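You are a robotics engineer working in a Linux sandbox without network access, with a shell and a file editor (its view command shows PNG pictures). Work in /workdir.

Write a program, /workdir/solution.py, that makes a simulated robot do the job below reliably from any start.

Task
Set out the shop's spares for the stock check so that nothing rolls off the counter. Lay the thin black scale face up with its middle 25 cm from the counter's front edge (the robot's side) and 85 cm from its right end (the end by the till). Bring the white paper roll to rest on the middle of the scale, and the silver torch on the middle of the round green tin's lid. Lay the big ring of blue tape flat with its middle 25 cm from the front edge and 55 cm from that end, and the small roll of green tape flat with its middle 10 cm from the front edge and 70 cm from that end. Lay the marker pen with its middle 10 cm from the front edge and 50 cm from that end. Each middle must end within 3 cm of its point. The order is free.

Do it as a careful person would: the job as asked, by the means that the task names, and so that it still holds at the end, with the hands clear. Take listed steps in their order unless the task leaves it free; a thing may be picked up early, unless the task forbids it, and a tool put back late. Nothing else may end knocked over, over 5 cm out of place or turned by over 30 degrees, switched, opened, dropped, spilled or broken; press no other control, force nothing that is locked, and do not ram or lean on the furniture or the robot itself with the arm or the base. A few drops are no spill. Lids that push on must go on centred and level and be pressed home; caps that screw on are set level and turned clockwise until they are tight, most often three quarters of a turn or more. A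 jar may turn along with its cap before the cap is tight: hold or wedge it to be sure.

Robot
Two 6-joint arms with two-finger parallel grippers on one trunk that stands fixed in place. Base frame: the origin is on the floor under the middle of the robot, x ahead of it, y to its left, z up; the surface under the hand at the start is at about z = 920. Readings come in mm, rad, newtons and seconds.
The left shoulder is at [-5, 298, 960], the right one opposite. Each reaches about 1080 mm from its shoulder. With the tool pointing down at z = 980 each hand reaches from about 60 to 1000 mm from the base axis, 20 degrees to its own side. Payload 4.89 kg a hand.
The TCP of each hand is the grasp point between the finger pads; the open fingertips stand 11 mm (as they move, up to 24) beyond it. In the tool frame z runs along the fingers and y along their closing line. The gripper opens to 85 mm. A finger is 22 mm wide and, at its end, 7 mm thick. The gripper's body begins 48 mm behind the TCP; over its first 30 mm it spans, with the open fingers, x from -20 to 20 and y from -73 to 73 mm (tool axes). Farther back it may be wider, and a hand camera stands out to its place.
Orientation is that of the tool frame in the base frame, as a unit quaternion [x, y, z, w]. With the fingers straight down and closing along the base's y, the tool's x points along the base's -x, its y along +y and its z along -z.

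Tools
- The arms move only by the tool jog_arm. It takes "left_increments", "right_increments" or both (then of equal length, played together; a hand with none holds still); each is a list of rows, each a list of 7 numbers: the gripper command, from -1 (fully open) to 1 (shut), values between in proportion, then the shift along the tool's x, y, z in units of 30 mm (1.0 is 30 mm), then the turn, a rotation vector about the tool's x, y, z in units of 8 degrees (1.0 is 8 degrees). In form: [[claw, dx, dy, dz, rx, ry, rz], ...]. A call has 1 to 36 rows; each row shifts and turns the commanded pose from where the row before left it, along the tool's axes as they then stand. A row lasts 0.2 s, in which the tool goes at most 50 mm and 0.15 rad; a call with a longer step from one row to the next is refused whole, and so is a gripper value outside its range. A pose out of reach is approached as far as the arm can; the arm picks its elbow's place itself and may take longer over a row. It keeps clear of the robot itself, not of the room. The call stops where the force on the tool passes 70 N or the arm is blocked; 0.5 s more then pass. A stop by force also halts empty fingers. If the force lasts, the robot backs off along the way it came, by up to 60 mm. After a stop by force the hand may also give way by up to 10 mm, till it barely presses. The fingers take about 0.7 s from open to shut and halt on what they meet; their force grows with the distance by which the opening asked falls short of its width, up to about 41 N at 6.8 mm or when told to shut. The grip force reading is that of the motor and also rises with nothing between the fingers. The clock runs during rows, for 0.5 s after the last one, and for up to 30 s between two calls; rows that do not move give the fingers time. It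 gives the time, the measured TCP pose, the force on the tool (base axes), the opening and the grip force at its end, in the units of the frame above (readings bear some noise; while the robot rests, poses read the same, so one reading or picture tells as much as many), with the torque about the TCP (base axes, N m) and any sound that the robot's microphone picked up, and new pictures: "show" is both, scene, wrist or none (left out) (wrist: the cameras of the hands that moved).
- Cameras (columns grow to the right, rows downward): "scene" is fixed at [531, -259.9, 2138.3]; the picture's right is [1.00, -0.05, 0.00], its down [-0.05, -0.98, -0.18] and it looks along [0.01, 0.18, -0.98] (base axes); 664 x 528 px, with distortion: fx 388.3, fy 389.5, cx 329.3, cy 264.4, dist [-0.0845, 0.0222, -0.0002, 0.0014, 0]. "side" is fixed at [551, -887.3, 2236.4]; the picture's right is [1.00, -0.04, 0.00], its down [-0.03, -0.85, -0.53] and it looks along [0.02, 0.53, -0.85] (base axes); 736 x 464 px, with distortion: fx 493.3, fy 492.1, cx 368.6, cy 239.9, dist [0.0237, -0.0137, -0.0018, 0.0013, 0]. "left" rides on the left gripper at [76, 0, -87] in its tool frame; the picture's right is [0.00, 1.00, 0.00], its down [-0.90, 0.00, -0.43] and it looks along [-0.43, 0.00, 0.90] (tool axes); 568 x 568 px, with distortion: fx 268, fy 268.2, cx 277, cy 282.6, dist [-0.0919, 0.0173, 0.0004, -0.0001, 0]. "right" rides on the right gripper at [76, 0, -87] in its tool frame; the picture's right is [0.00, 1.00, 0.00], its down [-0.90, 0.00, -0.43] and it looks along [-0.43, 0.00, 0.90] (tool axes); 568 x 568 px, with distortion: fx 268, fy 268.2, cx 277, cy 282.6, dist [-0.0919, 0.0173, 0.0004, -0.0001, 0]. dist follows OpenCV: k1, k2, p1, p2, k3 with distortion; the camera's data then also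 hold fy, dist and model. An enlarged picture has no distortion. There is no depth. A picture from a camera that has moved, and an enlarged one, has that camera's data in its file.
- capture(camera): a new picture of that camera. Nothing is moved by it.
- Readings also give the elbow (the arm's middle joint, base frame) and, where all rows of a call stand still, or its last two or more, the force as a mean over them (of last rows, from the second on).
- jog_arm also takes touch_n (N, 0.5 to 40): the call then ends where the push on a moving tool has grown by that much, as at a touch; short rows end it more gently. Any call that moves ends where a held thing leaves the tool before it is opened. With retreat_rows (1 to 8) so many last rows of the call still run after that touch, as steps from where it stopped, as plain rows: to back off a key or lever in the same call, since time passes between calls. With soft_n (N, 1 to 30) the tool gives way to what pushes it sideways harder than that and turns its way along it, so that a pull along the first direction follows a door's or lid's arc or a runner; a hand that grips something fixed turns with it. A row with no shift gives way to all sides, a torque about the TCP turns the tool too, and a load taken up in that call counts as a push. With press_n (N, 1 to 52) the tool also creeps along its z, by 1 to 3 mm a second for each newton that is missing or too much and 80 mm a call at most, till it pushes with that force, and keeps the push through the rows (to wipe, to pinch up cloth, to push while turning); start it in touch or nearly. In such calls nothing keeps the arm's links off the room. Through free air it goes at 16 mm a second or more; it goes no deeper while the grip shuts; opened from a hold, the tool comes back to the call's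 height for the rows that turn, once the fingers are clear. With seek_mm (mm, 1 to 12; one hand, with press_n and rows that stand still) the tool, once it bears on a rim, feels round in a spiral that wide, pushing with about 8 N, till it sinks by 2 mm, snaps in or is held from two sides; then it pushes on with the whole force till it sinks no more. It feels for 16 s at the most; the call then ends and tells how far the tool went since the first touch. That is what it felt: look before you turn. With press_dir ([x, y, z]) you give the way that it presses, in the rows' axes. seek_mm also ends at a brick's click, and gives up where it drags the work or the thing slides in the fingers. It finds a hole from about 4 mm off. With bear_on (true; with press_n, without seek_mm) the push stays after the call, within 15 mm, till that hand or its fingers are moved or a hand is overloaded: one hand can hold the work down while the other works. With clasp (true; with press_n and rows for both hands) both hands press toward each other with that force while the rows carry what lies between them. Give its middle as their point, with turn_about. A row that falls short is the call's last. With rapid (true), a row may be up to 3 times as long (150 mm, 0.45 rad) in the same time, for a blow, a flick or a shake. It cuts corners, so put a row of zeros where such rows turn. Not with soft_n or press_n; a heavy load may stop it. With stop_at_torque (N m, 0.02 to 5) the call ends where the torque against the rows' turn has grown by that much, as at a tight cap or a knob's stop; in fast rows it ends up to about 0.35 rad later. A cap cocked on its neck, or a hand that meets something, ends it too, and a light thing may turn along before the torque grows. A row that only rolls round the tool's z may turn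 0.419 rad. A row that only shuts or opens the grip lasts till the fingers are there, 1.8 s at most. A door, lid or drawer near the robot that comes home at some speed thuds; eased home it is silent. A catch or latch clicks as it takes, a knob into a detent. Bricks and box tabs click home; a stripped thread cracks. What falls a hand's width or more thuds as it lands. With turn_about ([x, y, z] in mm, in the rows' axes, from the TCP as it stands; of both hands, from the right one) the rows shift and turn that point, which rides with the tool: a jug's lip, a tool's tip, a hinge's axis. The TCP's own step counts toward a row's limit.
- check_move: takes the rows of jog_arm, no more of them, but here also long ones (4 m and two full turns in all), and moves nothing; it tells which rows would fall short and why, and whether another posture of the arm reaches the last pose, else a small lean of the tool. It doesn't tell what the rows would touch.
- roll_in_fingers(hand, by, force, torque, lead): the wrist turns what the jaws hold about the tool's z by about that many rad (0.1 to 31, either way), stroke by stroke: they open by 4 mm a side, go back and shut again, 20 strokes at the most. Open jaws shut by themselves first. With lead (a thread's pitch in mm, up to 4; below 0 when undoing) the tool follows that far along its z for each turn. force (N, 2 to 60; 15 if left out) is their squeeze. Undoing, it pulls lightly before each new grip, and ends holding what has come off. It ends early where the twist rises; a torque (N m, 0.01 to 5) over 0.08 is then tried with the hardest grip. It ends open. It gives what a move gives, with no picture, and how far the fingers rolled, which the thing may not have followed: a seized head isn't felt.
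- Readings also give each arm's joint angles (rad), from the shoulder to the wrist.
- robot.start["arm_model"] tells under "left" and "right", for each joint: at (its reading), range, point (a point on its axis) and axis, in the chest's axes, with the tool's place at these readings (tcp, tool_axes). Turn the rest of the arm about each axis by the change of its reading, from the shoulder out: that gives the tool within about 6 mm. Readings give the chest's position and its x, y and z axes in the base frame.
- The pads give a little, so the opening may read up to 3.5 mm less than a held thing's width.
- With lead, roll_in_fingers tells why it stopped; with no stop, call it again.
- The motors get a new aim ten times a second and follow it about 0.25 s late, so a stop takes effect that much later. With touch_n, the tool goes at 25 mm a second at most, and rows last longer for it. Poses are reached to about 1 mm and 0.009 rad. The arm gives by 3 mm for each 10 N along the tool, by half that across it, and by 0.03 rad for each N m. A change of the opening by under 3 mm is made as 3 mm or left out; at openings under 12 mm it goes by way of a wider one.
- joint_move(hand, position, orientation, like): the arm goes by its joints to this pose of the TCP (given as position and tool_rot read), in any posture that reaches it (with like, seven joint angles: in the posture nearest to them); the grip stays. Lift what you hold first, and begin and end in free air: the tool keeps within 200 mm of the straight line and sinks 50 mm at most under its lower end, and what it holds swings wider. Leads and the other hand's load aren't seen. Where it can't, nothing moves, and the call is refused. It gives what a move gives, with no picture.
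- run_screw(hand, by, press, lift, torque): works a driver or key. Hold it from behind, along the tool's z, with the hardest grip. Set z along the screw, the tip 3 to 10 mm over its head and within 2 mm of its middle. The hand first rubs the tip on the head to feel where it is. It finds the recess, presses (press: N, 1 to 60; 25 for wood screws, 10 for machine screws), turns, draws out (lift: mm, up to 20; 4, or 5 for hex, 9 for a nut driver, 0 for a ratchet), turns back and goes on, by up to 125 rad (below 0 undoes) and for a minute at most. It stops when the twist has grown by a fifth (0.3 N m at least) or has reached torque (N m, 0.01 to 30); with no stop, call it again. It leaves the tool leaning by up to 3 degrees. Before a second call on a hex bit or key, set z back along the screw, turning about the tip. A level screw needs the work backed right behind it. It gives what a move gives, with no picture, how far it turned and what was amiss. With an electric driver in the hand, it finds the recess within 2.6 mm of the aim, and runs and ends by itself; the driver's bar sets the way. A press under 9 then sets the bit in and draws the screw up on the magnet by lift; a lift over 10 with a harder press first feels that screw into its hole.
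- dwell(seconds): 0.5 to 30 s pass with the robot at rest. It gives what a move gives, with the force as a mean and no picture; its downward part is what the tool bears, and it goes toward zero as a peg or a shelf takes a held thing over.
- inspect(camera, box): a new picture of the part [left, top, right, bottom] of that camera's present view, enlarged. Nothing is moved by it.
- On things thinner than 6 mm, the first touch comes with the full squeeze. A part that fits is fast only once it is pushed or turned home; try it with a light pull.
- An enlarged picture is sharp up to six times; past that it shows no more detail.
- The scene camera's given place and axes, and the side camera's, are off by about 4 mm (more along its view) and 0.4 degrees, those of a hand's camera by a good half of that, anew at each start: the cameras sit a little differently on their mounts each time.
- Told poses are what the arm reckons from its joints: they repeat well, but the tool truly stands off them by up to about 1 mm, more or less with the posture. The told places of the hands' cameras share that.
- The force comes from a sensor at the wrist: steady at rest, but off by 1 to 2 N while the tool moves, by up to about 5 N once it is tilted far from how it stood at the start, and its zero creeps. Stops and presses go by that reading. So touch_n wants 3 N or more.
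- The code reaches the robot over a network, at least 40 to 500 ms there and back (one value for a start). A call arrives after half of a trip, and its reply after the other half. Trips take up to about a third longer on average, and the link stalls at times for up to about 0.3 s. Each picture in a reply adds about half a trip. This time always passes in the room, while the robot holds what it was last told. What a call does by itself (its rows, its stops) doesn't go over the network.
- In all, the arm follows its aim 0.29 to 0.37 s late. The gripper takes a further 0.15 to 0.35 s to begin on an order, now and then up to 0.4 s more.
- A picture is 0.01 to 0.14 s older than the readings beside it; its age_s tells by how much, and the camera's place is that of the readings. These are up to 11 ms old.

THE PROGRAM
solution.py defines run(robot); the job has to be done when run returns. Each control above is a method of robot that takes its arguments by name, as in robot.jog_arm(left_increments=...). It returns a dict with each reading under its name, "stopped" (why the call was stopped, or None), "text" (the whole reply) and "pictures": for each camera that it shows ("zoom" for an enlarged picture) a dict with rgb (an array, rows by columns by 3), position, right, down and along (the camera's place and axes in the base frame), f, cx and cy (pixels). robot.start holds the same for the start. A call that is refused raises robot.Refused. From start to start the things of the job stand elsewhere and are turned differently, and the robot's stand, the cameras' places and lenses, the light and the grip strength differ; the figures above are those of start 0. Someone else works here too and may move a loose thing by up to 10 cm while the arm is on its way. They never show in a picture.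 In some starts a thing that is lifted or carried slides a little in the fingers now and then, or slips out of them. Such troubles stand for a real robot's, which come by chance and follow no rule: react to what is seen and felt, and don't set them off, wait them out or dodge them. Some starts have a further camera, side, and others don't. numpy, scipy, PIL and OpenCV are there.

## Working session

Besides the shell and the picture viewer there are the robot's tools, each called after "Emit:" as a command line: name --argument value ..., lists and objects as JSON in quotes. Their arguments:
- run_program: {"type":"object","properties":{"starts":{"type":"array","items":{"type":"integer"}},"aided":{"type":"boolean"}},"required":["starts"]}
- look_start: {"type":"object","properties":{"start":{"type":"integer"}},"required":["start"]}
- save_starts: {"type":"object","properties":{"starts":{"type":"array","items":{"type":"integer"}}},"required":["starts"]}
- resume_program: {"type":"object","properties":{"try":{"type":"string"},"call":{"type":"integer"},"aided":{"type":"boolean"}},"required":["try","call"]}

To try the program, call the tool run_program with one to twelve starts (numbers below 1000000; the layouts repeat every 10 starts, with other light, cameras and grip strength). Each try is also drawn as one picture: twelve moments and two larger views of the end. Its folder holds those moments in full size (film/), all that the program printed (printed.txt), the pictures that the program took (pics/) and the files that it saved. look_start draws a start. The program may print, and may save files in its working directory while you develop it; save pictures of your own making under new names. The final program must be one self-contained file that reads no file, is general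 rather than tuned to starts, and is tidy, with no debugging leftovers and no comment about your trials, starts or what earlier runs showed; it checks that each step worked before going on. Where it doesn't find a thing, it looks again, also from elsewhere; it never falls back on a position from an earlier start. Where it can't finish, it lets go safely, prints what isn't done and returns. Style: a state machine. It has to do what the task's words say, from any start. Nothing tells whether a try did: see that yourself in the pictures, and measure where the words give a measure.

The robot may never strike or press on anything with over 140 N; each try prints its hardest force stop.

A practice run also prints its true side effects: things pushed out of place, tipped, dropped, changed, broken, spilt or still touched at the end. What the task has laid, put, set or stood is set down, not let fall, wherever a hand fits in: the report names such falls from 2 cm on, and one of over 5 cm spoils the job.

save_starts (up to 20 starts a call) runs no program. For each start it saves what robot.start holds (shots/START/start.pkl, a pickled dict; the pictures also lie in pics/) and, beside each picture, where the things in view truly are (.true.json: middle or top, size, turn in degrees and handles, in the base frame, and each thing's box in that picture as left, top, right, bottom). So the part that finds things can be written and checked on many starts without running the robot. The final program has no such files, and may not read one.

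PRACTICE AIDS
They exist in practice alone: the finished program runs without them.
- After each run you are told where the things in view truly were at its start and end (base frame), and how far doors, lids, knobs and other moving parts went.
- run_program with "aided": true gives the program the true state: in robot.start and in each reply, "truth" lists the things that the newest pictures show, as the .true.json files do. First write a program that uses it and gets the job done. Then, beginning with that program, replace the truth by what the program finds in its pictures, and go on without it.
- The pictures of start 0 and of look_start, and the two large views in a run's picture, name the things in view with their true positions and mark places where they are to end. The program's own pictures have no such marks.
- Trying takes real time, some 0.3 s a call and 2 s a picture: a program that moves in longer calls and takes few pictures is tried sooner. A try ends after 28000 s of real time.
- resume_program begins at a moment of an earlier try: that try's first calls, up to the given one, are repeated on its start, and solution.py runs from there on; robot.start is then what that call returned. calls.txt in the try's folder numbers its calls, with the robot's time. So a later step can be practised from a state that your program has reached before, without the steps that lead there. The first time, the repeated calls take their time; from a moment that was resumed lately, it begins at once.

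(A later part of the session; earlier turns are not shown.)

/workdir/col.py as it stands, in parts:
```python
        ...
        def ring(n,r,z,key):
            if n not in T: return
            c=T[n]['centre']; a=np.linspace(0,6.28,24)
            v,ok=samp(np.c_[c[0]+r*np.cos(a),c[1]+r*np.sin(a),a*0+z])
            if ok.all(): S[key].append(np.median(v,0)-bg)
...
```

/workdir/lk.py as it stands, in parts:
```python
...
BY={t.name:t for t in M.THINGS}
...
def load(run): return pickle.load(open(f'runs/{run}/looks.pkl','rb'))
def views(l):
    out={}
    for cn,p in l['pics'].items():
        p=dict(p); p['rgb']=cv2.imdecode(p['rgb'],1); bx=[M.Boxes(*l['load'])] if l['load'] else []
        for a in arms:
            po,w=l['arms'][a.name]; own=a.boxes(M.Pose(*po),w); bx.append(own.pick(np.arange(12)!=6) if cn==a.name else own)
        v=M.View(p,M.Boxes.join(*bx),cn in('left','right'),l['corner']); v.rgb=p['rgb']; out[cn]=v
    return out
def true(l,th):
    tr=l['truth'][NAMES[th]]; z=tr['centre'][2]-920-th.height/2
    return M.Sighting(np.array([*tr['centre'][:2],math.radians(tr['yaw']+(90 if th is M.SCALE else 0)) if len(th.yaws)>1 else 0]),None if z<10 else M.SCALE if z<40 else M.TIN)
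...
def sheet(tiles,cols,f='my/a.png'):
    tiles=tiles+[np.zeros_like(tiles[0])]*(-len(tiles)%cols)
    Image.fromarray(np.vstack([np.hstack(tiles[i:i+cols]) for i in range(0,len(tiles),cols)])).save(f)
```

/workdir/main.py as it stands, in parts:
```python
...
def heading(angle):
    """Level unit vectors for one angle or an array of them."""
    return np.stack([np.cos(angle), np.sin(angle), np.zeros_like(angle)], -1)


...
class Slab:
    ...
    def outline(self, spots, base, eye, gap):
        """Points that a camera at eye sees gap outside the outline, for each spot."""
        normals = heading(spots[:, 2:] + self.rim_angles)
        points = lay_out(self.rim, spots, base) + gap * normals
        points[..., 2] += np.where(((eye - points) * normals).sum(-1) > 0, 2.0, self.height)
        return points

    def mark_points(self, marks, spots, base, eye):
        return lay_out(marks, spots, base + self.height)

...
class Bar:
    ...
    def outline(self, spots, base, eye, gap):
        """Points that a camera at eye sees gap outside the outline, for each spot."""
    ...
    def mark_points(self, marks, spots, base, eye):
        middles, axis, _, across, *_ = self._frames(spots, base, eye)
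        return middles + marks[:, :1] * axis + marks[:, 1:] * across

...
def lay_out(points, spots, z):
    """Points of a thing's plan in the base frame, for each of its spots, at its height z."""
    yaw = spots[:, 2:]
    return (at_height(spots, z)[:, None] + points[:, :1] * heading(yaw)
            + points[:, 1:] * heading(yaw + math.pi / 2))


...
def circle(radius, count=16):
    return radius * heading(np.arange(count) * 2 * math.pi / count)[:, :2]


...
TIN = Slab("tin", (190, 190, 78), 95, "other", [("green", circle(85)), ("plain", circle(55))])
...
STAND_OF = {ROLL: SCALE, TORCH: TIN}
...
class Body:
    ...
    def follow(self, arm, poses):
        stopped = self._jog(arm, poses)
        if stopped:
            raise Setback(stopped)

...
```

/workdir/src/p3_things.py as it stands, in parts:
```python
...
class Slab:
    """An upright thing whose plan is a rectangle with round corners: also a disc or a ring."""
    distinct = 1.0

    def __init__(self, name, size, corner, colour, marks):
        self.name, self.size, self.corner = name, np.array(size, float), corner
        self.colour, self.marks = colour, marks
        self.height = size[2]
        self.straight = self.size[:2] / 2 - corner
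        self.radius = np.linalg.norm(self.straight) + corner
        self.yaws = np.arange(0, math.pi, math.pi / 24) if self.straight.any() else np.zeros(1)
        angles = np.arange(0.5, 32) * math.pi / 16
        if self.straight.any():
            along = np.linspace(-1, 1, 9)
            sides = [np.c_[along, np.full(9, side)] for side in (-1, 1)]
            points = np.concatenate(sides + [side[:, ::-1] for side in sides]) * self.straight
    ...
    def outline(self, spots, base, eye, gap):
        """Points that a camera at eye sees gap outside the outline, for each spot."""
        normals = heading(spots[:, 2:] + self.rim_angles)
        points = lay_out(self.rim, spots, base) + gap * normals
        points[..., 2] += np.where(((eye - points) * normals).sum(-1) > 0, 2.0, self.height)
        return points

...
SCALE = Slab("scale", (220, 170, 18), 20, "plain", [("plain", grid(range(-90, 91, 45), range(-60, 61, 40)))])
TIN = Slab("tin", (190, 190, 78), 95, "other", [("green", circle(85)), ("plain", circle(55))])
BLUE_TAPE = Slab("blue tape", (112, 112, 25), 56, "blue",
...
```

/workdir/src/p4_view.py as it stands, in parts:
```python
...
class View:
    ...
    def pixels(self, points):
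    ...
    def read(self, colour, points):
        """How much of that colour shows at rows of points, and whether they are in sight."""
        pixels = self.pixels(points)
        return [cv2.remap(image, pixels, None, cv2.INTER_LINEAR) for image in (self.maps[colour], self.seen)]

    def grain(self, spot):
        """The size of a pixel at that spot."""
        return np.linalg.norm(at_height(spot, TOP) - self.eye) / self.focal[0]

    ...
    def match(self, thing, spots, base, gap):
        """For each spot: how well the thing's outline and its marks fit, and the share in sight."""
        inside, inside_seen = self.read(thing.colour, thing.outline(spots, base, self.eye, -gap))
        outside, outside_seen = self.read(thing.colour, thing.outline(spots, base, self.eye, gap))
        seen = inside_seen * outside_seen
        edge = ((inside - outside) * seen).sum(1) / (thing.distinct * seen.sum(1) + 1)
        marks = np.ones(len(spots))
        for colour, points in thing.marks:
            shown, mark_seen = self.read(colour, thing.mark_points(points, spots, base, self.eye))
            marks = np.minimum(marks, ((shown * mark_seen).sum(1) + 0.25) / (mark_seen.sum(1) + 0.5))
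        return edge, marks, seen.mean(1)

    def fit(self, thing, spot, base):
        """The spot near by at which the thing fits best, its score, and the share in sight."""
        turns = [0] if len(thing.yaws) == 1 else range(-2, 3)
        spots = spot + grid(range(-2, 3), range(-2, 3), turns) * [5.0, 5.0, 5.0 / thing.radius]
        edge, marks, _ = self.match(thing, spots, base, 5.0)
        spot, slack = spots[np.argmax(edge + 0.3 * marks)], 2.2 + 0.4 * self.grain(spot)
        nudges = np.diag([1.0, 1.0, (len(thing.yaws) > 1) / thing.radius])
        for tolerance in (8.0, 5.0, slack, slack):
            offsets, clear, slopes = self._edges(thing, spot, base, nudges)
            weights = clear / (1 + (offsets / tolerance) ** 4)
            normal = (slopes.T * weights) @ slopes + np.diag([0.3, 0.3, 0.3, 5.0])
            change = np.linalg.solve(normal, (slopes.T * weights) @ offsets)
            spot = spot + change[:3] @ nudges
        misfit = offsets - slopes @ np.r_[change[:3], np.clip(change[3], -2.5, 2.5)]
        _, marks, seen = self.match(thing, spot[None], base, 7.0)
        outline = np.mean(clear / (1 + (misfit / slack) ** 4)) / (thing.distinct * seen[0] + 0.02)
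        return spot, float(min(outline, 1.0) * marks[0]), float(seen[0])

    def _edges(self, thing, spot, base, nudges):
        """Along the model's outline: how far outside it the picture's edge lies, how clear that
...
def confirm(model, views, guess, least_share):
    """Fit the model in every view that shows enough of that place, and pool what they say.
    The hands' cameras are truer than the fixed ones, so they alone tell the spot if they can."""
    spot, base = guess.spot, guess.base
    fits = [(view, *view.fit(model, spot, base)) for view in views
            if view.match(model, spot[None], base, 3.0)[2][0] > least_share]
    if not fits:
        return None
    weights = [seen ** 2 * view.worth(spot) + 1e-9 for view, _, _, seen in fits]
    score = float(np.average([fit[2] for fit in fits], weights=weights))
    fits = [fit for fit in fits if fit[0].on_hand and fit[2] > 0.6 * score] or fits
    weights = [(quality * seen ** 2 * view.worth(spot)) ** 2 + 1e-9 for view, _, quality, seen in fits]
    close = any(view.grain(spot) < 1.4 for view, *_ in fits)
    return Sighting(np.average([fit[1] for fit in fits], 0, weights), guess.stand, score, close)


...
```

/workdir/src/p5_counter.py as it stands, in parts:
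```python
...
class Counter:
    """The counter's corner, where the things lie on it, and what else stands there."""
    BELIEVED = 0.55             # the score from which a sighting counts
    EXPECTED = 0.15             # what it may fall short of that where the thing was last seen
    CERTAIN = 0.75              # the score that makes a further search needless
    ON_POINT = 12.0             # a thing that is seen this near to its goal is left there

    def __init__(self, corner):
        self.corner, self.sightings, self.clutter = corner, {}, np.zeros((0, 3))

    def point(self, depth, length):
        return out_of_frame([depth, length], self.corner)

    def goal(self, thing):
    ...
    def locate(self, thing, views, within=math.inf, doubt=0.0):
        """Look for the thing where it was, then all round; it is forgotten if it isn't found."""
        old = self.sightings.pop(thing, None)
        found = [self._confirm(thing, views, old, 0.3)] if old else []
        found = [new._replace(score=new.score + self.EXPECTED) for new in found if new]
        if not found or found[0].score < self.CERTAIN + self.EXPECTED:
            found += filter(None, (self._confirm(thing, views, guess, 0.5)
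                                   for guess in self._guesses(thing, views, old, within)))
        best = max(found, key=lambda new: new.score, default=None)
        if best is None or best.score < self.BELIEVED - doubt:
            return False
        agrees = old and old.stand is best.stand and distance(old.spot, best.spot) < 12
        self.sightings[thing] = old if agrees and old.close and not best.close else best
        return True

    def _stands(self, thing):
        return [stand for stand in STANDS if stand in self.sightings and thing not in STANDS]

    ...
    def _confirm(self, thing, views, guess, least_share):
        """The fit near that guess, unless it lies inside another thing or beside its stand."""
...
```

```bash
cd /workdir; cat src/p7_body.py src/p8_job.py; cat devwrap.py
```

```text
# ---------------------------------------------------------------- moving and looking

class Setback(Exception):
    """A step didn't go as planned."""


class Body:
    """The robot's arms and cameras."""
    CAMERAS = ("scene", "left", "right")

    def __init__(self, robot):
        self.robot = robot
        self.arms = self.left, self.right = [Arm(name, robot.start) for name in ("left", "right")]

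    def _jog(self, arm, poses, **guard):
        """Go through the poses, one to a row; returns why it stopped on the way, or None."""
        claw = 1 - 2 * arm.opening / OPEN
        for first in range(0, len(poses), 35):
            part = [arm.pose, *poses[first:first + 35]]
            rows = [[claw, *(a.axes.T @ (b.at - a.at) / 30),
                     *(Rotation.from_matrix(a.axes.T @ b.axes).as_rotvec(degrees=True) / 8)]
                    for a, b in zip(part, part[1:] + part[-1:])]
            reply = self.robot.jog_arm(**{arm.name + "_increments": np.array(rows).tolist()}, **guard)
            for each in self.arms:
                each.read(reply)
            if reply["stopped"]:
                return reply["stopped"]
            if np.linalg.norm(arm.pose.at - part[-1].at) > 8:
                raise Setback(f"the {arm.name} arm fell short of its aim")
        return None

    def follow(self, arm, poses):
        stopped = self._jog(arm, poses)
        if stopped:
            raise Setback(stopped)

    def move(self, arm, pose, pace=20.0):
        """Go straight to the pose, pace mm to a row."""
        self.follow(arm, arm.steps(arm.pose, pose, pace, 0.1))

    def feel(self, arm, pose, force, pace=5.0):
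        """Go straight toward the pose, but only until that force is met; returns whether it was."""
        return self._jog(arm, arm.steps(arm.pose, pose, pace, 0.05), touch_n=force) is not None

    def set_fingers(self, arm, opening):
        arm.opening = min(opening, OPEN)
        self._jog(arm, [arm.pose] * 2)

    def look(self, cameras, corner, load=None):
        """New views from these cameras; load is a held thing's box, which hides what is behind it."""
        views = []
        for camera in cameras:
            picture = self.robot.capture(camera=camera)["pictures"][camera]
            boxes = [load] if load else []
            for arm in self.arms:
                own = arm.boxes(arm.pose, arm.width)
                boxes.append(own.pick(np.arange(len(own.middles)) != CAMERA) if camera == arm.name else own)
            views.append(View(picture, Boxes.join(*boxes), any(camera == arm.name for arm in self.arms), corner))
        return views


# ---------------------------------------------------------------- the job

class State(Enum):
    FIND_COUNTER = auto()
    SURVEY = auto()
    SEARCH = auto()
    CHOOSE = auto()
    APPROACH = auto()
    PUSH = auto()
    GRASP = auto()
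    CARRY = auto()
    SET_DOWN = auto()
    RECOVER = auto()
    FINISH = auto()


class Job:
    """The state machine: each state is the method of that name, which returns the next state."""
    ORDER = (TORCH, SCALE, ROLL, GREEN_TAPE, BLUE_TAPE, MARKER)
    MOST_STEPS = {thing: 14 if thing is SCALE else 8 for thing in ORDER}
    MOST_SETBACKS = 25
    OVERVIEW = tool_axes(0.0, 0.26)

    def __init__(self, robot):
        self.robot, self.body = robot, Body(robot)
        self.counter = Counter(np.array([480.0, -790.0, 0.0]))
        self.planner = Planner(self.counter, self.body.arms)
        self.steps, self.setbacks = Tally(), 0
        self.step = self.origin = self.overview = None

    def run(self):
        state = State.FIND_COUNTER
        while state is not State.FINISH:
            try:
                state = getattr(self, state.name.lower())()
            except (Setback, self.robot.Refused) as trouble:
                print(f"{state.name}: {trouble}")
                self.setbacks += 1
                state = State.RECOVER if self.setbacks < self.MOST_SETBACKS else State.FINISH
        self.finish()

    # ---- finding things

    def find_counter(self):
        """Find the front edge and the right end from above, then measure the corner from close by."""
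        body, counter = self.body, self.counter
        for shift in ((0, 0), (-100, -150), (100, -250)):
            self.stand_over(*shift)
            views = body.look(("left", "right"), counter.corner)
            corner = find_corner(views)
            if corner is None:
                continue
            self.travel(body.right, Pose(at_height(out_of_frame([90, 170], corner), TOP + 300), tool_axes(0.0)))
            corner = find_corner(views[:1] + body.look(["right"], corner))
            if corner is not None:
                counter.corner = corner
                return State.SURVEY
        print("The counter's edges were not found.")
        return State.FINISH

    def survey(self):
        self.stand_over(0, 0)
        self.overview = self.body.look(Body.CAMERAS, self.counter.corner)
        for thing in THINGS:
            self.counter.locate(thing, self.overview)
        self.counter.map_clutter(self.overview)
        return State.SEARCH if self.counter.missing() else State.CHOOSE

    def search(self):
        """Look from other places for what the survey didn't find."""
        counter = self.counter
        for shift, doubt in (((130, 170), 0.0), ((130, -170), 0.0), ((-30, 0), 0.12)):
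            if counter.missing():
                self.stand_over(*shift, height=390)
                views = self.body.look(("left", "right"), counter.corner)
                for thing in counter.missing():
                    counter.locate(thing, views, doubt=doubt)
        self.stand_over(0, 0)
        counter.map_clutter(self.overview)
        return State.CHOOSE

    def choose(self):
        wanted = [thing for thing in self.ORDER
                  if not self.counter.placed(thing) and self.steps[thing] < self.MOST_STEPS[thing]]
        self.step = self.planner.next_step(wanted)
        if self.step is None:
            return State.FINISH
        self.steps[self.step.thing] += 1
        return State.APPROACH

    # ---- handling things

    def approach(self):
        """Come down to the thing in two stages, and see at each that it still lies as it did."""
        thing, arm, hold, _, way = self.step
        counter, planned = self.counter, self.counter.sightings[thing]
        self.body.set_fingers(arm, OPEN if thing is SCALE else GRIPS[thing].opening)
        self.hover(arm, thing, planned.lay(hold).axes)
        self.see_unmoved(thing, arm, planned)
        if self.step.target.stand is counter.goal(thing).stand and counter.placed(thing):
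            return State.SURVEY
        pose = counter.sightings[thing].lay(hold if way is None else hold.shifted(-STANDOFF * way))
        above = pose.backed(ABOVE) if way is None else pose.shifted(ABOVE * UP)
        self.body.move(arm, arm.within_reach(above))
        self.see_unmoved(thing, arm, planned)
        return State.PUSH if thing is SCALE else State.GRASP

    def push(self):
        """Slide the scale ahead of the spread fingers."""
        _, arm, hold, target, way = self.step
        body, start = self.body, self.counter.sightings[SCALE]
        ahead = turn(start.spot[2] * UP) @ way
        length = (target.spot - start.spot) @ ahead
        beside = start.lay(hold).shifted(-STANDOFF * ahead)
        body.move(arm, beside.shifted(25 * UP), pace=15.0)
        if body.feel(arm, beside, 4.0):
            raise Setback("the fingers met something beside the scale")
        blocked = body.feel(arm, beside.shifted((STANDOFF + length) * ahead), 20.0)
        self.counter.sightings[SCALE] = Sighting(start.spot + ((arm.pose.at - beside.at) @ ahead - STANDOFF) * ahead)
        body.move(arm, arm.pose.shifted(-8 * ahead), pace=4.0)
        if blocked:
            raise Setback("the scale was hard to push")
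        body.move(arm, arm.within_reach(arm.pose.shifted(ABOVE * UP)))
        self.hover(arm, SCALE, beside.axes)
        self.see(SCALE, arm)
        return State.SURVEY

    def grasp(self):
        thing, arm, hold, *_ = self.step
        body, self.origin = self.body, self.counter.sightings[thing]
        pose = self.origin.lay(hold)
        body.move(arm, pose.backed(min(thing.height + 12, ABOVE - 5)), pace=15.0)
        if body.feel(arm, pose, 4.0):
            raise Setback(f"the fingers met something on their way down to the {thing.name}")
        if self.see(thing, arm):
            self.check_unmoved(thing, self.origin)
        self.counter.sightings[thing] = self.origin
        body.set_fingers(arm, 0.0)
        if not self.holding():
            raise Setback(f"the fingers shut to {arm.width:.0f} mm, which is not the {thing.name}")
        return State.CARRY

    def carry(self):
        """Carry the thing low to just above its target; if that is on a stand, see that it is still there."""
        thing, arm, hold, target, _ = self.step
        counter, load = self.counter, self.load()
        above = target.lay(hold).shifted(CARRY_HEIGHT * UP)
        self.body.follow(arm, route(arm, above, self.planner.obstacles(arm, [thing]), load))
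        if not self.holding():
            raise Setback(f"the {thing.name} slipped out of the fingers")
        if target.stand is None or target is self.origin:
            return State.SET_DOWN
        views = self.body.look(Body.CAMERAS, counter.corner, load.carried(arm.pose))
        if not counter.locate(target.stand, views, within=150):
            raise Setback(f"the {target.stand.name} is not where it was")
        middle = counter.sightings[target.stand].spot
        self.step = self.step._replace(target=target._replace(spot=at_height(middle, target.spot[2])))
        return State.CARRY if distance(middle, target.spot) > 15 else State.SET_DOWN

    def set_down(self):
        """Lower the thing until it is felt to rest, let go, and look at it."""
        thing, arm, hold, target, _ = self.step
        pose = target.lay(hold)
        self.body.move(arm, pose.shifted((CARRY_HEIGHT - 2) * UP), pace=8.0)
        landed = self.body.feel(arm, pose.shifted(-12 * UP), 3.0, pace=1.5)
        if not self.holding():
            raise Setback(f"the {thing.name} slipped out of the fingers")
        if not landed:
            raise Setback(f"the {thing.name} met nothing to rest on")
        self.counter.sightings[thing] = target
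        self.let_go()
        self.hover(arm, thing, pose.axes)
        self.see(thing, arm)
        return State.SURVEY

    def recover(self):
        """Take a thing that is still held back to where it was, or else get the hand clear."""
        if self.holding() and self.step.target is not self.origin:
            self.step = self.step._replace(target=self.origin)
            return State.CARRY
        self.clear_hand()
        return State.SURVEY if self.overview else State.FIND_COUNTER

    def finish(self):
        try:
            self.clear_hand()
        except (Setback, self.robot.Refused) as trouble:
            print(f"The hand may not be clear: {trouble}")
        undone = [thing for thing in self.ORDER if not self.counter.placed(thing)]
        for thing in undone:
            reason = "is not on its point" if thing in self.counter.sightings else "was not found"
            print(f"Not done: the {thing.name} {reason}.")
        if not undone:
            print("Done: all six things were seen on their points.")

    # ---- parts of states

    def travel(self, arm, pose):
        pose = arm.within_reach(pose)
        if np.linalg.norm(arm.pose.at - pose.at) > 5:
            self.body.follow(arm, route(arm, pose, self.counter.pillars()))

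    def stand_over(self, deeper, along, height=460.0):
        """Bring both hands high over the counter, from where their cameras see all of it."""
        for arm, length in zip(self.body.arms, (1150, 420)):
            at = at_height(self.counter.point(100 + deeper, length + along), TOP + height)
            self.travel(arm, Pose(at, self.OVERVIEW))

    def hover(self, arm, thing, axes):
        """Bring the hand over the thing, from where its camera sees all of it."""
        sighting = self.counter.sightings[thing]
        pose = Pose(at_height(sighting.spot, sighting.base + thing.height), axes).backed(100 + 0.6 * thing.radius)
        pose = arm.within_reach(pose)
        self.travel(arm, pose.shifted(arm.boxes(pose, OPEN).rise(self.counter.pillars(), 30.0) * UP))

    def see(self, thing, arm):
        views = self.body.look([arm.name], self.counter.corner)
        stand = self.counter.sightings[thing].stand
        return all(self.counter.locate(each, views, within=150) for each in filter(None, (stand, thing)))

    def see_unmoved(self, thing, arm, planned):
        if not self.see(thing, arm):
            raise Setback(f"the {thing.name} is not where it was")
        self.check_unmoved(thing, planned)

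    def check_unmoved(self, thing, planned):
        x, y, yaw = self.counter.sightings[thing].spot - planned.spot
        if math.hypot(x, y) > 18 or abs(wrap(yaw)) > 0.2:
            raise Setback(f"the {thing.name} lies {math.hypot(x, y):.0f} mm from where it was")

    def holding(self):
        step = self.step
        return step is not None and step.arm.opening == 0 and abs(step.arm.width - GRIPS[step.thing].width) < 6

    def load(self):
        """The box of the held thing in the tool frame."""
        thing, _, hold, *_ = self.step
        middle = (thing.height / 2 * UP - hold.at) @ hold.axes
        return Boxes(middle[None], hold.axes.T[None], thing.size[None] / 2)

    def let_go(self):
        """Ease the grip first, so that a round thing comes to rest between the fingers."""
        arm = self.step.arm
        self.body.set_fingers(arm, arm.width + 5)
        self.body.set_fingers(arm, max(GRIPS[self.step.thing].opening, arm.width))
        self.body.move(arm, arm.within_reach(arm.pose.backed(ABOVE)), pace=12.0)

    def clear_hand(self):
        """Set down by touch what the fingers still hold, and lift the hand straight up."""
        if self.step is None:
            return
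        arm = self.step.arm
        if arm.opening == 0 and arm.width > 5:
            if self.holding():
                self.body.feel(arm, Pose(at_height(arm.pose.at, TOP), arm.pose.axes), 3.0, pace=2.0)
            self.let_go()
        if arm.pose.at[2] < TOP + 180:
            self.body.move(arm, arm.within_reach(Pose(at_height(arm.pose.at, TOP + 200), arm.pose.axes)))
        self.step = None


def run(robot):
    Job(robot).run()


# ======== development wrapper ========
import pickle as _pk, time as _tm, traceback as _tb
_NAMES={TIN:'tin of butter cookies',SCALE:'kitchen scale',BLUE_TAPE:'masking tape',GREEN_TAPE:'insulating tape',ROLL:'till roll',TORCH:'torch',MARKER:'marker pen'}
_run=run
def run(robot):
    log=open('log.txt','w'); T={}; looks=[]; st={'t':0,'n':0,'state':''}
    def L(*a): print(*a,file=log,flush=True)
    def truth(o):
        for t in o.get('truth') or []:
            n=t['name']; old=T.get(n); T[n]=t
            if n in _NAMES.values() and old and (np.linalg.norm(np.subtract(old['centre'],t['centre']))>1.8 or abs(old['yaw']-t['yaw'])>2 or abs(old['tilt']-t['tilt'])>1):
                L('        ~',n,old['centre'],'->',t['centre'],'yaw',t['yaw'],'tilt',t['tilt'])
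    class P:
        Refused=robot.Refused; start=robot.start
        def jog_arm(s,**k):
            o=robot.jog_arm(**k); st['n']+=1; h='left' if 'left_increments' in k else 'right'; st['t']=o['t']
            L(f"    #{st['n']} t={o['t']} {h} rows={len(k[h+'_increments'])} touch={k.get('touch_n')} at={o[h+'_position']} w={o[h+'_width']} F={o[h+'_ft_force']}",(o['stopped'] or '')[:95],*[l for l in o['text'].split('\n') if 'sound' in l or 'short' in l or 'thud' in l])
            truth(o); return o
        def capture(s,**k):
            o=robot.capture(**k); st['n']+=1; truth(o); p=dict(o['pictures'][k['camera']]); p['rgb']=cv2.imencode('.png',p['rgb'])[1]
            st['pics'][k['camera']]=p; return o
    truth(robot.start)
    look0=Body.look; loc0=Counter.locate
    def look(s,cameras,corner,load=None):
        st['pics']={}; v=look0(s,cameras,corner,load)
        looks.append(dict(n=st['n'],state=st['state'],pics=st['pics'],corner=corner,load=load and tuple(load),arms={a.name:(tuple(a.pose),a.width) for a in s.arms},truth=dict(T),
            known={k.name:(x.spot,x.stand and x.stand.name) for k,x in job.counter.sightings.items()},thing=job.step and job.step.thing.name))
        L(f"    #{st['n']} look {len(looks)-1}",list(cameras)); return v
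    def loc(s,thing,views,**k):
        t=_tm.process_time(); r=loc0(s,thing,views,**k); x=s.sightings.get(thing); tr=T.get(_NAMES[thing])
        L(f"      {thing.name}:",x and f"{np.round(x.spot,2).tolist()} on {x.stand and x.stand.name} score {x.score:.2f} close {x.close}",x and tr and f"err {np.round(x.spot[:2]-tr['centre'][:2],1).tolist()}",f"{_tm.process_time()-t:.1f}s"); return r
    Body.look=look; Counter.locate=loc
    for s_ in State:
        def mk(f,name):
            def g(self):
                st['state']=name; L(name, self.step.thing.name if self.step and name not in('SURVEY','CHOOSE') else '')
                try: r=f(self)
                except Exception as e: L('  !!',repr(e)); raise
                if name=='FIND_COUNTER': L('  corner',self.counter.corner,'true',T.get('packing counter',{}).get('top'))
                if name=='CHOOSE' and self.step: x=self.step; L('  step',x.thing.name,x.arm.name,np.round(x.target.spot,2),x.way,'lean %.2f'%math.acos(min(1,-x.hold.axes[2,2])))
                return r
            return g
        setattr(Job,s_.name.lower(),mk(getattr(Job,s_.name.lower()),s_.name))
    job=Job(P())
    try: job.run()
    except Exception: L(_tb.format_exc()); print(_tb.format_exc()[-600:])
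    print('steps',{k.name:v for k,v in job.steps.items()},'t',st['t'])
    _pk.dump(looks,open('looks.pkl','wb'))
```

```bash
cd /workdir; cat lk.py; cat t11.py; cat summ.py; grep -n -B12 -A25 "tin is not where" runs/007_start34/log.txt | cut -c1-190 | head -70
```

```text
import pickle,glob,cv2,numpy as np,math,time,main as M
from PIL import Image
np.set_printoptions(precision=2,suppress=True,linewidth=200)
NAMES={M.TIN:'tin of butter cookies',M.SCALE:'kitchen scale',M.BLUE_TAPE:'masking tape',M.GREEN_TAPE:'insulating tape',M.ROLL:'till roll',M.TORCH:'torch',M.MARKER:'marker pen'}
BY={t.name:t for t in M.THINGS}
st=pickle.load(open('shots/0/start.pkl','rb'))
arms=[M.Arm(n,st) for n in('left','right')]
def load(run): return pickle.load(open(f'runs/{run}/looks.pkl','rb'))
def views(l):
    out={}
    for cn,p in l['pics'].items():
        p=dict(p); p['rgb']=cv2.imdecode(p['rgb'],1); bx=[M.Boxes(*l['load'])] if l['load'] else []
        for a in arms:
            po,w=l['arms'][a.name]; own=a.boxes(M.Pose(*po),w); bx.append(own.pick(np.arange(12)!=6) if cn==a.name else own)
        v=M.View(p,M.Boxes.join(*bx),cn in('left','right'),l['corner']); v.rgb=p['rgb']; out[cn]=v
    return out
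def true(l,th):
    tr=l['truth'][NAMES[th]]; z=tr['centre'][2]-920-th.height/2
    return M.Sighting(np.array([*tr['centre'][:2],math.radians(tr['yaw']+(90 if th is M.SCALE else 0)) if len(th.yaws)>1 else 0]),None if z<10 else M.SCALE if z<40 else M.TIN)
def tile(v,model,s,text='',maps=None,size=260):
    uv=v.pixels(model.outline(s.spot[None],s.base,v.eye,0))[0]; c=(uv.max(0)+uv.min(0))/2; h=np.abs(uv-c).max()*1.25+8; k=size/2
    A=np.array([[k/h,0,k-c[0]*k/h],[0,k/h,k-c[1]*k/h]]); o=[cv2.warpAffine(v.rgb,A,(size,size))]
    for m in maps or [model.colour]:
        im=np.dstack([v.maps[m]*255]*3); im[...,2]=np.maximum(im[...,2],(1-v.seen)*160); o.append(cv2.warpAffine(im.astype(np.uint8),A,(size,size)))
    for x in o:
        for p in uv: cv2.circle(x,tuple(int(round(q)) for q in A@np.r_[p,1]),1,(255,0,0),-1)
    cv2.putText(o[0],text,(3,14),0,0.5,(255,255,0))
    return np.hstack(o)
def sheet(tiles,cols,f='my/a.png'):
    tiles=tiles+[np.zeros_like(tiles[0])]*(-len(tiles)%cols)
    Image.fromarray(np.vstack([np.hstack(tiles[i:i+cols]) for i in range(0,len(tiles),cols)])).save(f)
from lk import *
import sys
l=load(sys.argv[1])[int(sys.argv[2])]; V=views(l); T=[]
for th in M.THINGS:
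    if len(sys.argv)>3 and not any(th.name.startswith(a) for a in sys.argv[3:]): continue
    s=true(l,th); m=M.Counter._model(th,s.stand); o=[]
    for cn,v in V.items():
        if v.match(m,s.spot[None],s.base,3.)[2][0]<0.2: continue
        sp,sc,se=v.fit(m,s.spot,s.base); o.append(f'{cn} {sc:.2f} seen {se:.2f} g{v.grain(sp):.1f} {(sp-s.spot)[:2].round()}')
        T.append(tile(v,m,s._replace(spot=sp),f'{cn} {sc:.2f}',size=200))
    print(th.name,' | '.join(o))
sheet(T,4)
import sys,glob,re
for d in sorted(glob.glob(f'runs/{sys.argv[1]}_*')):
    L=open(d+'/log.txt').read().split('\n'); print(d)
    state=''
    for i,l in enumerate(L):
        if re.match('[A-Z]',l): state=l.strip()
        if '!!' in l or 'Error' in l or ': None' in l or 'thud' in l or 'sound' in l: print('   ',i,state,'|',l.strip()[:170])
        if '~' in l and not state.startswith(('CARRY','SET_DOWN','PUSH')):
            a,b=[eval(x) for x in re.findall(r'\[.*?\]',l)]
            if sum((x-y)**2 for x,y in zip(a,b))>100: print('   ',i,state,'|',l.strip(),'| after',re.sub('touch.*at=','',L[i-1].strip())[:60])
28-      torch: [604.15, 343.24, 4.72] on None score 0.93 close True err [-1.8, -1.8] 0.0s
29-GRASP torch
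30-    #17 t=32.6 left rows=3 touch=None at=[604.5, 304.3, 998.6] w=56.4 F=[-1.4, 0.8, -1.2] 
31-    #18 t=35.8 left rows=12 touch=4.0 at=[604.2, 325.9, 949.1] w=56.4 F=[-1.5, 0.6, -1.6] 
32-    #19 look 5 ['left']
33-      torch: [603.71, 343.44, 4.72] on None score 1.05 close True err [-2.3, -1.6] 0.0s
34-    #20 t=38.0 left rows=3 touch=None at=[604.2, 325.9, 949.3] w=29.7 F=[-0.9, 0.5, -0.8] 
35-CARRY torch
36-    #21 t=41.8 left rows=15 touch=None at=[761.8, 369.4, 1043.7] w=29.7 F=[-1.0, 1.9, -3.6] 
37-        ~ torch [605.0, 345.0, 942.0] -> [772.0, 386.0, 1036.0] yaw -120.0 tilt 1
38-    #24 look 6 ['scene', 'left', 'right']
39-      tin: None None 0.0s
40:  !! Setback('the tin is not where it was')
41-RECOVER torch
42-CARRY torch
43-    #25 t=44.2 left rows=14 touch=None at=[764.9, 371.0, 1023.8] w=29.7 F=[1.7, 2.8, 0.6] stopped in row 5 (left hand): the force on the tool passed its limit at 86 N (the readings are 
44-        ~ torch [772.0, 386.0, 1037.0] -> [776.0, 388.0, 1020.0] yaw -119.0 tilt 1
45-        ~ tin of butter cookies [776.0, 386.0, 959.0] -> [773.0, 385.0, 959.0] yaw 62.0 tilt 0
46-  !! Setback('stopped in row 5 (left hand): the force on the tool passed its limit at 86 N (the readings are from after the stop); the commanded pose is now the measured one')
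47-RECOVER torch
48-    #26 t=45.3 left rows=36 touch=3.0 at=[764.4, 370.8, 1023.8] w=29.7 F=[-1.3, 2.2, -0.2] stopped in row 2 (left hand): the force on the tool changed by as much as was asked; the comman
49-    #27 t=47.0 left rows=3 touch=None at=[764.2, 370.4, 1023.9] w=34.8 F=[-1.3, 1.8, -1.8] 
50-    #28 t=48.8 left rows=3 touch=None at=[764.2, 370.4, 1023.9] w=55.9 F=[-1.2, 1.6, -1.8] 
51-    #29 t=50.9 left rows=7 touch=None at=[748.5, 344.8, 1087.1] w=55.9 F=[-0.8, 1.5, -1.7] 
52-    #30 t=52.3 left rows=3 touch=None at=[748.6, 344.7, 1119.9] w=55.9 F=[-0.7, 1.8, -1.8] 
53-SURVEY 
54-    #31 t=55.4 left rows=12 touch=None at=[580.5, 312.0, 1380.3] w=55.9 F=[0.2, 1.5, -0.3] 
55-    #34 look 7 ['scene', 'left', 'right']
56-      tin: [767.51, 384.24, 0.0] on None score 0.85 close False err [-5.5, -0.8] 0.0s
57-      scale: [804.77, 47.84, 0.02] on None score 1.01 close False err [-1.2, 1.8] 0.0s
58-      blue tape: [695.85, -430.34, 0.0] on None score 1.10 close False err [-0.2, -0.3] 0.0s
59-      green tape: [572.35, -293.48, 0.0] on None score 1.10 close False err [-0.7, -0.5] 0.0s
60-      paper roll: [755.13, -261.93, 2.35] on None score 1.10 close False err [-0.9, -0.9] 0.0s
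61-      torch: [769.08, 386.83, 4.23] on tin score 0.91 close False err [-5.9, -1.2] 2.7s
62-      marker pen: [782.41, -579.95, 4.71] on None score 1.01 close False err [1.4, -1.0] 0.0s
63-CHOOSE 
64-  step scale left [7.294e+02 4.656e+01 2.000e-02] [-1. -0. -0.] lean 0.40
65-APPROACH scale
```

```bash
cd /workdir; cat > t12.py <<'E'
from lk import *
import sys
T=[]
for run,i in [a.split(':') for a in sys.argv[1:]]:
    l=load(run)[int(i)]; V=views(l)
    for cn,v in V.items():
        im=v.rgb.copy(); im[v.seen<0.5]=im[v.seen<0.5]//2+np.array([0,0,100],np.uint8)
        for th in M.STANDS:
            s=true(l,th); sh=v.match(th,s.spot[None],s.base,3.)[2][0]
            if sh>0.02: print(run,i,cn,th.name,'share %.2f'%sh, np.round(v.fit(th,s.spot,s.base)[0]-s.spot,2), '%.2f'%v.fit(th,s.spot,s.base)[1])
            for p in v.pixels(th.outline(s.spot[None],s.base,v.eye,0))[0]: cv2.circle(im,tuple(int(q) for q in p),3,(255,0,0),-1)
        T.append(cv2.resize(im,(400,400)))
sheet(T,3)
E
grep -h -B8 "scale is not where" runs/007_start3[0-3]/log.txt | grep look | head -12; python t12.py 007_start34:6 007_start34:9 007_start34:10
```

```text
    #54 look 13 ['left']
    #56 look 14 ['left']
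    #64 look 16 ['left']
    #66 look 17 ['left']
    #74 look 19 ['left']
    #76 look 20 ['left']
    #84 look 22 ['left']
    #86 look 23 ['left']
    #94 look 25 ['left']
    #96 look 26 ['left']
    #104 look 28 ['left']
    #106 look 29 ['left']
007_start34 6 scene tin share 0.26 [ 0.43 -3.3   0.  ] 0.45
007_start34 6 scene scale share 1.00 [ 0.23 -2.36 -0.01] 0.93
007_start34 6 left tin share 0.67 [-2.1   0.24  0.  ] 0.38
007_start34 6 right tin share 0.16 [-5.62 -4.22  0.  ] 0.43
007_start34 6 right scale share 1.00 [0.75 8.45 0.02] 0.67
007_start34 9 left scale share 0.42 [-2.37  1.43  0.  ] 0.92
007_start34 10 left tin share 0.53 [-7.67 -0.9   0.  ] 0.72
007_start34 10 left scale share 1.00 [-1.91  1.38  0.  ] 0.85
```

View /workdir/my/a.png

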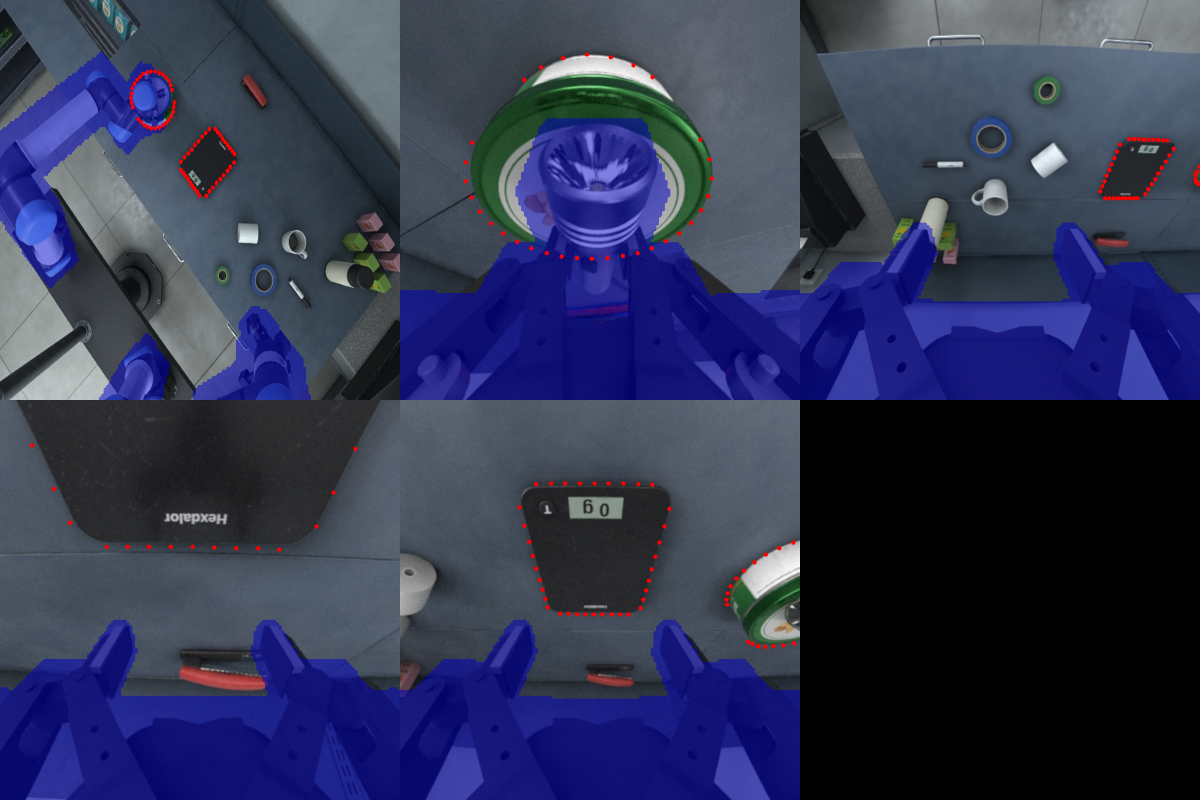

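```bash
cd /workdir; cat > t13.py <<'E'
from lk import *
import glob,os
rows=[]
for d in sorted(glob.glob('runs/00[67]_*')):
    if not os.path.exists(d+'/looks.pkl'): continue
    for i,l in enumerate(load(d[5:])):
        if l['state']=='CARRY':
            V=views(l); th=M.STAND_OF[BY[l['thing']]]; s=true(l,th)
            for cn,v in V.items():
                if v.grain(s.spot)>1.4: continue
                sp,sc,se=v.fit(th,s.spot,s.base)
                mk=[float(((a:=v.read(c,th.mark_points(p,sp[None],s.base,v.eye)))[0]*a[1]).sum()/a[1].sum()) for c,p in th.marks]
                off,clear,_=v._edges(th,sp,s.base,np.eye(3))
                print(d[5:],i,th.name,'err',np.round(sp-s.spot,1)[:2],'score %.2f seen %.2f'%(sc,se),np.round(mk,2),'off',np.round(off[clear>0.3]).astype(int) if th is M.TIN else '')
E
python t13.py
```

```text
006_start20 5 tin err [-0.6  2.6] score 0.80 seen 0.47 [1.   0.86] off [0 0 0 0 0 0 0 0 0 0 0 0 0 0 0]
006_start20 27 scale err [ 1.1 -0.3] score 0.89 seen 0.53 [0.95] off 
006_start24 8 tin err [1.6 0.9] score 0.49 seen 0.66 [ 1. nan] off [-1  0  0  0  0  0  0  0  0  0  0  0  0  0  0  0  0  0  0  0  0]
006_start24 27 scale err [ 0.1 -1. ] score 0.68 seen 0.61 [0.9] off 
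006_start29 5 tin err [ 0.5 -1.4] score 0.53 seen 0.56 [1.   0.88] off [-5  5 -4 -3 -2 -2 -1  0  1  0  0 -1 -1 -2 -2 -3]
007_start30 6 tin err [1.5 3.6] score 0.86 seen 0.47 [1. 1.] off [-2 -3 -3 -3 -2 -2 -1 -1  0  0  0 -1 -1 -1 -2]
007_start31 6 tin err [-0.   3.2] score 0.48 seen 0.47 [0.98 1.  ] off [-6 -6 -5 -4 -3 -2  0  1  1  0 -1 -3 -4 -5]
007_start32 6 tin err [-0.5  3.6] score 0.55 seen 0.48 [1. 1.] off [-5 -5 -5 -5 -4 -3 -2 -1  0  1  1  0 -1 -2 -3 -4]
007_start33 6 tin err [-0.6  2.2] score 0.89 seen 0.47 [1. 1.] off [-2 -2 -3 -2 -2 -2 -1 -1  0  0  0  0 -1 -1 -1 -2]
007_start34 6 tin err [-2.1  0.2] score 0.38 seen 0.66 [ 1. nan] off [-4 -4 -3 -3 -2 -2 -1  0  0  0  0  0  0  0 -1 -2 -2 -3 -3 -4 -4]
007_start34 19 scale err [-0.4  0.7] score 0.93 seen 0.59 [1.] off 
007_start35 6 tin err [-0.3 -0.3] score 0.87 seen 0.47 [0.94 1.  ] off [-1 -1 -1 -1 -1 -1  0  0  0  0  0  0  0 -1 -1]
007_start36 6 tin err [-0.6 -1.2] score 0.74 seen 0.50 [1. 1.] off [-3 -3 -2 -1 -1  0  0  1 -1 -1 -1 -2 -3 -3 -4 -5 -4]
007_start36 50 scale err [3.1 4.2] score 0.71 seen 0.53 [1.] off 
007_start37 6 tin err [-0.2  9.6] score 0.47 seen 0.46 [1. 1.] off [-5 -6 -5 -4 -3 -1  0  1  1  0 -1 -3 -4]
007_start38 6 tin err [-1.9  2.5] score 0.74 seen 0.48 [1. 1.] off [-3 -4 -4 -4 -3 -2 -2 -1 -1  0  0  0 -1 -1 -2 -3]
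007_start39 6 tin err [-0.7  1. ] score 0.55 seen 0.65 [1.   0.81] off [-3 -2 -2 -2 -1 -1  1  0  0  0 -1 -1 -2 -2 -3 -3]/workdir/t13.py:12: RuntimeWarning: invalid value encountered in scalar divide
  mk=[float(((a:=v.read(c,th.mark_points(p,sp[None],s.base,v.eye)))[0]*a[1]).sum()/a[1].sum()) for c,p in th.marks]
```

```bash
cd /workdir; cat > t14.py <<'E'
from lk import *
import glob,os
D=[]
for d in sorted(glob.glob('runs/00[67]_*')):
    if not os.path.exists(d+'/looks.pkl'): continue
    for i,l in enumerate(load(d[5:])[:10]):
        if l['state'] in('CARRY','SET_DOWN') and l['thing']=='torch':
            l=dict(l); l['pics']={'left':l['pics']['left']} if 'left' in l['pics'] else {}
            for cn,v in views(l).items():
                s=true(l,M.TIN)
                if v.grain(s.spot)<1.6: D.append((v,s,l['state']))
print(len(D))
class T2(M.Slab):
    def outline(self, spots, base, eye, gap):
        normals = M.heading(spots[:, 2:] + self.rim_angles)
        points = M.lay_out(self.rim, spots, base) + gap * normals
        near=((eye - points) * normals).sum(-1) > 0
        points[..., 2] += np.where(near, 2.0, self.height-self.dz)
        return points-np.where(near,self.db,self.dr)[...,None]*normals
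t=T2("tin", (190, 190, 78), 95, "other", M.TIN.marks[:1])
for t.dr,t.dz,t.db in [(0,0,0),(2,0,0),(3,0,0),(4,0,0),(0,3,0),(0,5,0),(2,2,0),(2,4,0),(3,3,0),(2,2,1),(2,2,2),(1,4,1),(1,6,1)]:
    R=np.array([[*(r:=v.fit(t,s.spot,s.base))[0][:2]-s.spot[:2],r[1],st=='CARRY'] for v,s,st in D])
    print(t.dr,t.dz,t.db,*['| err %.1f max %.1f score mean %.2f min %.2f'%(np.hypot(*X[:,:2].T).mean(),np.hypot(*X[:,:2].T).max(),X[:,2].mean(),X[:,2].min()) for X in (R[R[:,3]==1],R[R[:,3]==0])])
E
python t14.py
```

```text
25
0 0 0 | err 2.9 max 9.6 score mean 0.74 min 0.47 | err 2.5 max 5.5 score mean 0.84 min 0.79
2 0 0 | err 2.0 max 6.4 score mean 0.85 min 0.67 | err 2.4 max 4.8 score mean 0.84 min 0.78
3 0 0 | err 2.4 max 4.7 score mean 0.86 min 0.61 | err 2.4 max 4.7 score mean 0.83 min 0.74
4 0 0 | err 3.1 max 5.8 score mean 0.82 min 0.55 | err 2.3 max 4.6 score mean 0.79 min 0.68
0 3 0 | err 2.3 max 8.0 score mean 0.85 min 0.72 | err 2.5 max 5.7 score mean 0.84 min 0.79
0 5 0 | err 2.1 max 7.0 score mean 0.84 min 0.59 | err 2.7 max 6.1 score mean 0.84 min 0.79
2 2 0 | err 2.0 max 5.3 score mean 0.84 min 0.65 | err 2.5 max 5.2 score mean 0.84 min 0.77
2 4 0 | err 2.4 max 5.1 score mean 0.76 min 0.49 | err 2.5 max 5.7 score mean 0.83 min 0.75
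3 3 0 | err 3.2 max 5.5 score mean 0.75 min 0.50 | err 2.4 max 5.4 score mean 0.80 min 0.69
2 2 1 | err 2.0 max 5.3 score mean 0.85 min 0.65 | err 2.4 max 5.2 score mean 0.84 min 0.79
2 2 2 | err 2.1 max 5.3 score mean 0.85 min 0.65 | err 2.4 max 5.2 score mean 0.84 min 0.79
1 4 1 | err 1.9 max 6.1 score mean 0.82 min 0.59 | err 2.5 max 5.8 score mean 0.84 min 0.79
1 6 1 | err 2.1 max 5.9 score mean 0.72 min 0.49 | err 2.6 max 6.2 score mean 0.83 min 0.70
```

```bash
cd /workdir; cp -r src src_v1; python - <<'E'
import re
def sub(f,a,b,n=1):
    s=open(f).read(); assert s.count(a)>=1,(f,a); open(f,'w').write(s.replace(a,b) if n==0 else s.replace(a,b,n))
f='src/p3_things.py'
sub(f,'''    """An upright thing whose plan is a rectangle with round corners: also a disc or a ring."""
    distinct = 1.0

    def __init__(self, name, size, corner, colour, marks):
        self.name, self.size, self.corner = name, np.array(size, float), corner
''','''    """An upright thing whose plan is a rectangle with round corners: also a disc or a ring.
    Its outline is widest up to bevel under its top."""
    distinct = 1.0

    def __init__(self, name, size, corner, colour, marks, bevel=0.0):
        self.name, self.size, self.corner, self.bevel = name, np.array(size, float), corner, bevel
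''')
sub(f,"> 0, 2.0, self.height)","> 0, 2.0, self.height - self.bevel)")
sub(f,'''("plain", circle(55))])''','''("plain", circle(55))], bevel=3.0)''')
f='src/p4_view.py'
sub(f,".sum(1) + 0.25) / (mark_seen",".sum(1) + 0.4) / (mark_seen")
sub(f,'''    def fit(self, thing, spot, base):''','''    def share(self, thing, sighting):
        """The share of the thing's outline that would be in sight if it lay there."""
        return self.match(thing, sighting.spot[None], sighting.base, 3.0)[2][0]

    def fit(self, thing, spot, base):''')
sub(f,'''    fits = [(view, *view.fit(model, spot, base)) for view in views
            if view.match(model, spot[None], base, 3.0)[2][0] > least_share]
''','''    fits = [(view, *view.fit(model, spot, base)) for view in views if view.share(model, guess) > least_share]
''')
sub(f,"close = any(view.grain(spot) < 1.4 for view, *_ in fits)","close = any(view.grain(spot) < 1.4 and seen > 0.4 for view, _, _, seen in fits)")
f='src/p5_counter.py'
sub(f,'''    ON_POINT = 12.0 ''','''    IN_SIGHT = 0.3              # the share of an outline that it takes to tell whether the thing is there
    ON_POINT = 12.0 ''')
sub(f,'''        """Look for the thing where it was, then all round; it is forgotten if it isn't found."""
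        old = self.sightings.pop(thing, None)
        found = [self._confirm(thing, views, old, 0.3)] if old else []
''','''        """Look for the thing where it was, then all round; returns whether it was found."""
        old = self.sightings.get(thing)
        found = [self._confirm(thing, views, old, self.IN_SIGHT)] if old else []
''')
sub(f,'''    def _stands(self, thing):''','''    def follow(self, thing, views):
        """Look for the thing near where it was; False if that place is in sight and it isn't found."""
        hidden = all(view.share(thing, self.sightings[thing]) <= self.IN_SIGHT for view in views)
        return self.locate(thing, views, within=150) or hidden

    def _stands(self, thing):''')
E
grep -n "def locate" -A16 src/p5_counter.py
```

```text
46:    def locate(self, thing, views, within=math.inf, doubt=0.0):
47-        """Look for the thing where it was, then all round; returns whether it was found."""
48-        old = self.sightings.get(thing)
49-        found = [self._confirm(thing, views, old, self.IN_SIGHT)] if old else []
50-        found = [new._replace(score=new.score + self.EXPECTED) for new in found if new]
51-        if not found or found[0].score < self.CERTAIN + self.EXPECTED:
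52-            found += filter(None, (self._confirm(thing, views, guess, 0.5)
53-                                   for guess in self._guesses(thing, views, old, within)))
54-        best = max(found, key=lambda new: new.score, default=None)
55-        if best is None or best.score < self.BELIEVED - doubt:
56-            return False
57-        agrees = old and old.stand is best.stand and distance(old.spot, best.spot) < 12
58-        self.sightings[thing] = old if agrees and old.close and not best.close else best
59-        return True
60-
61-    def follow(self, thing, views):
62-        """Look for the thing near where it was; False if that place is in sight and it isn't found."""
```

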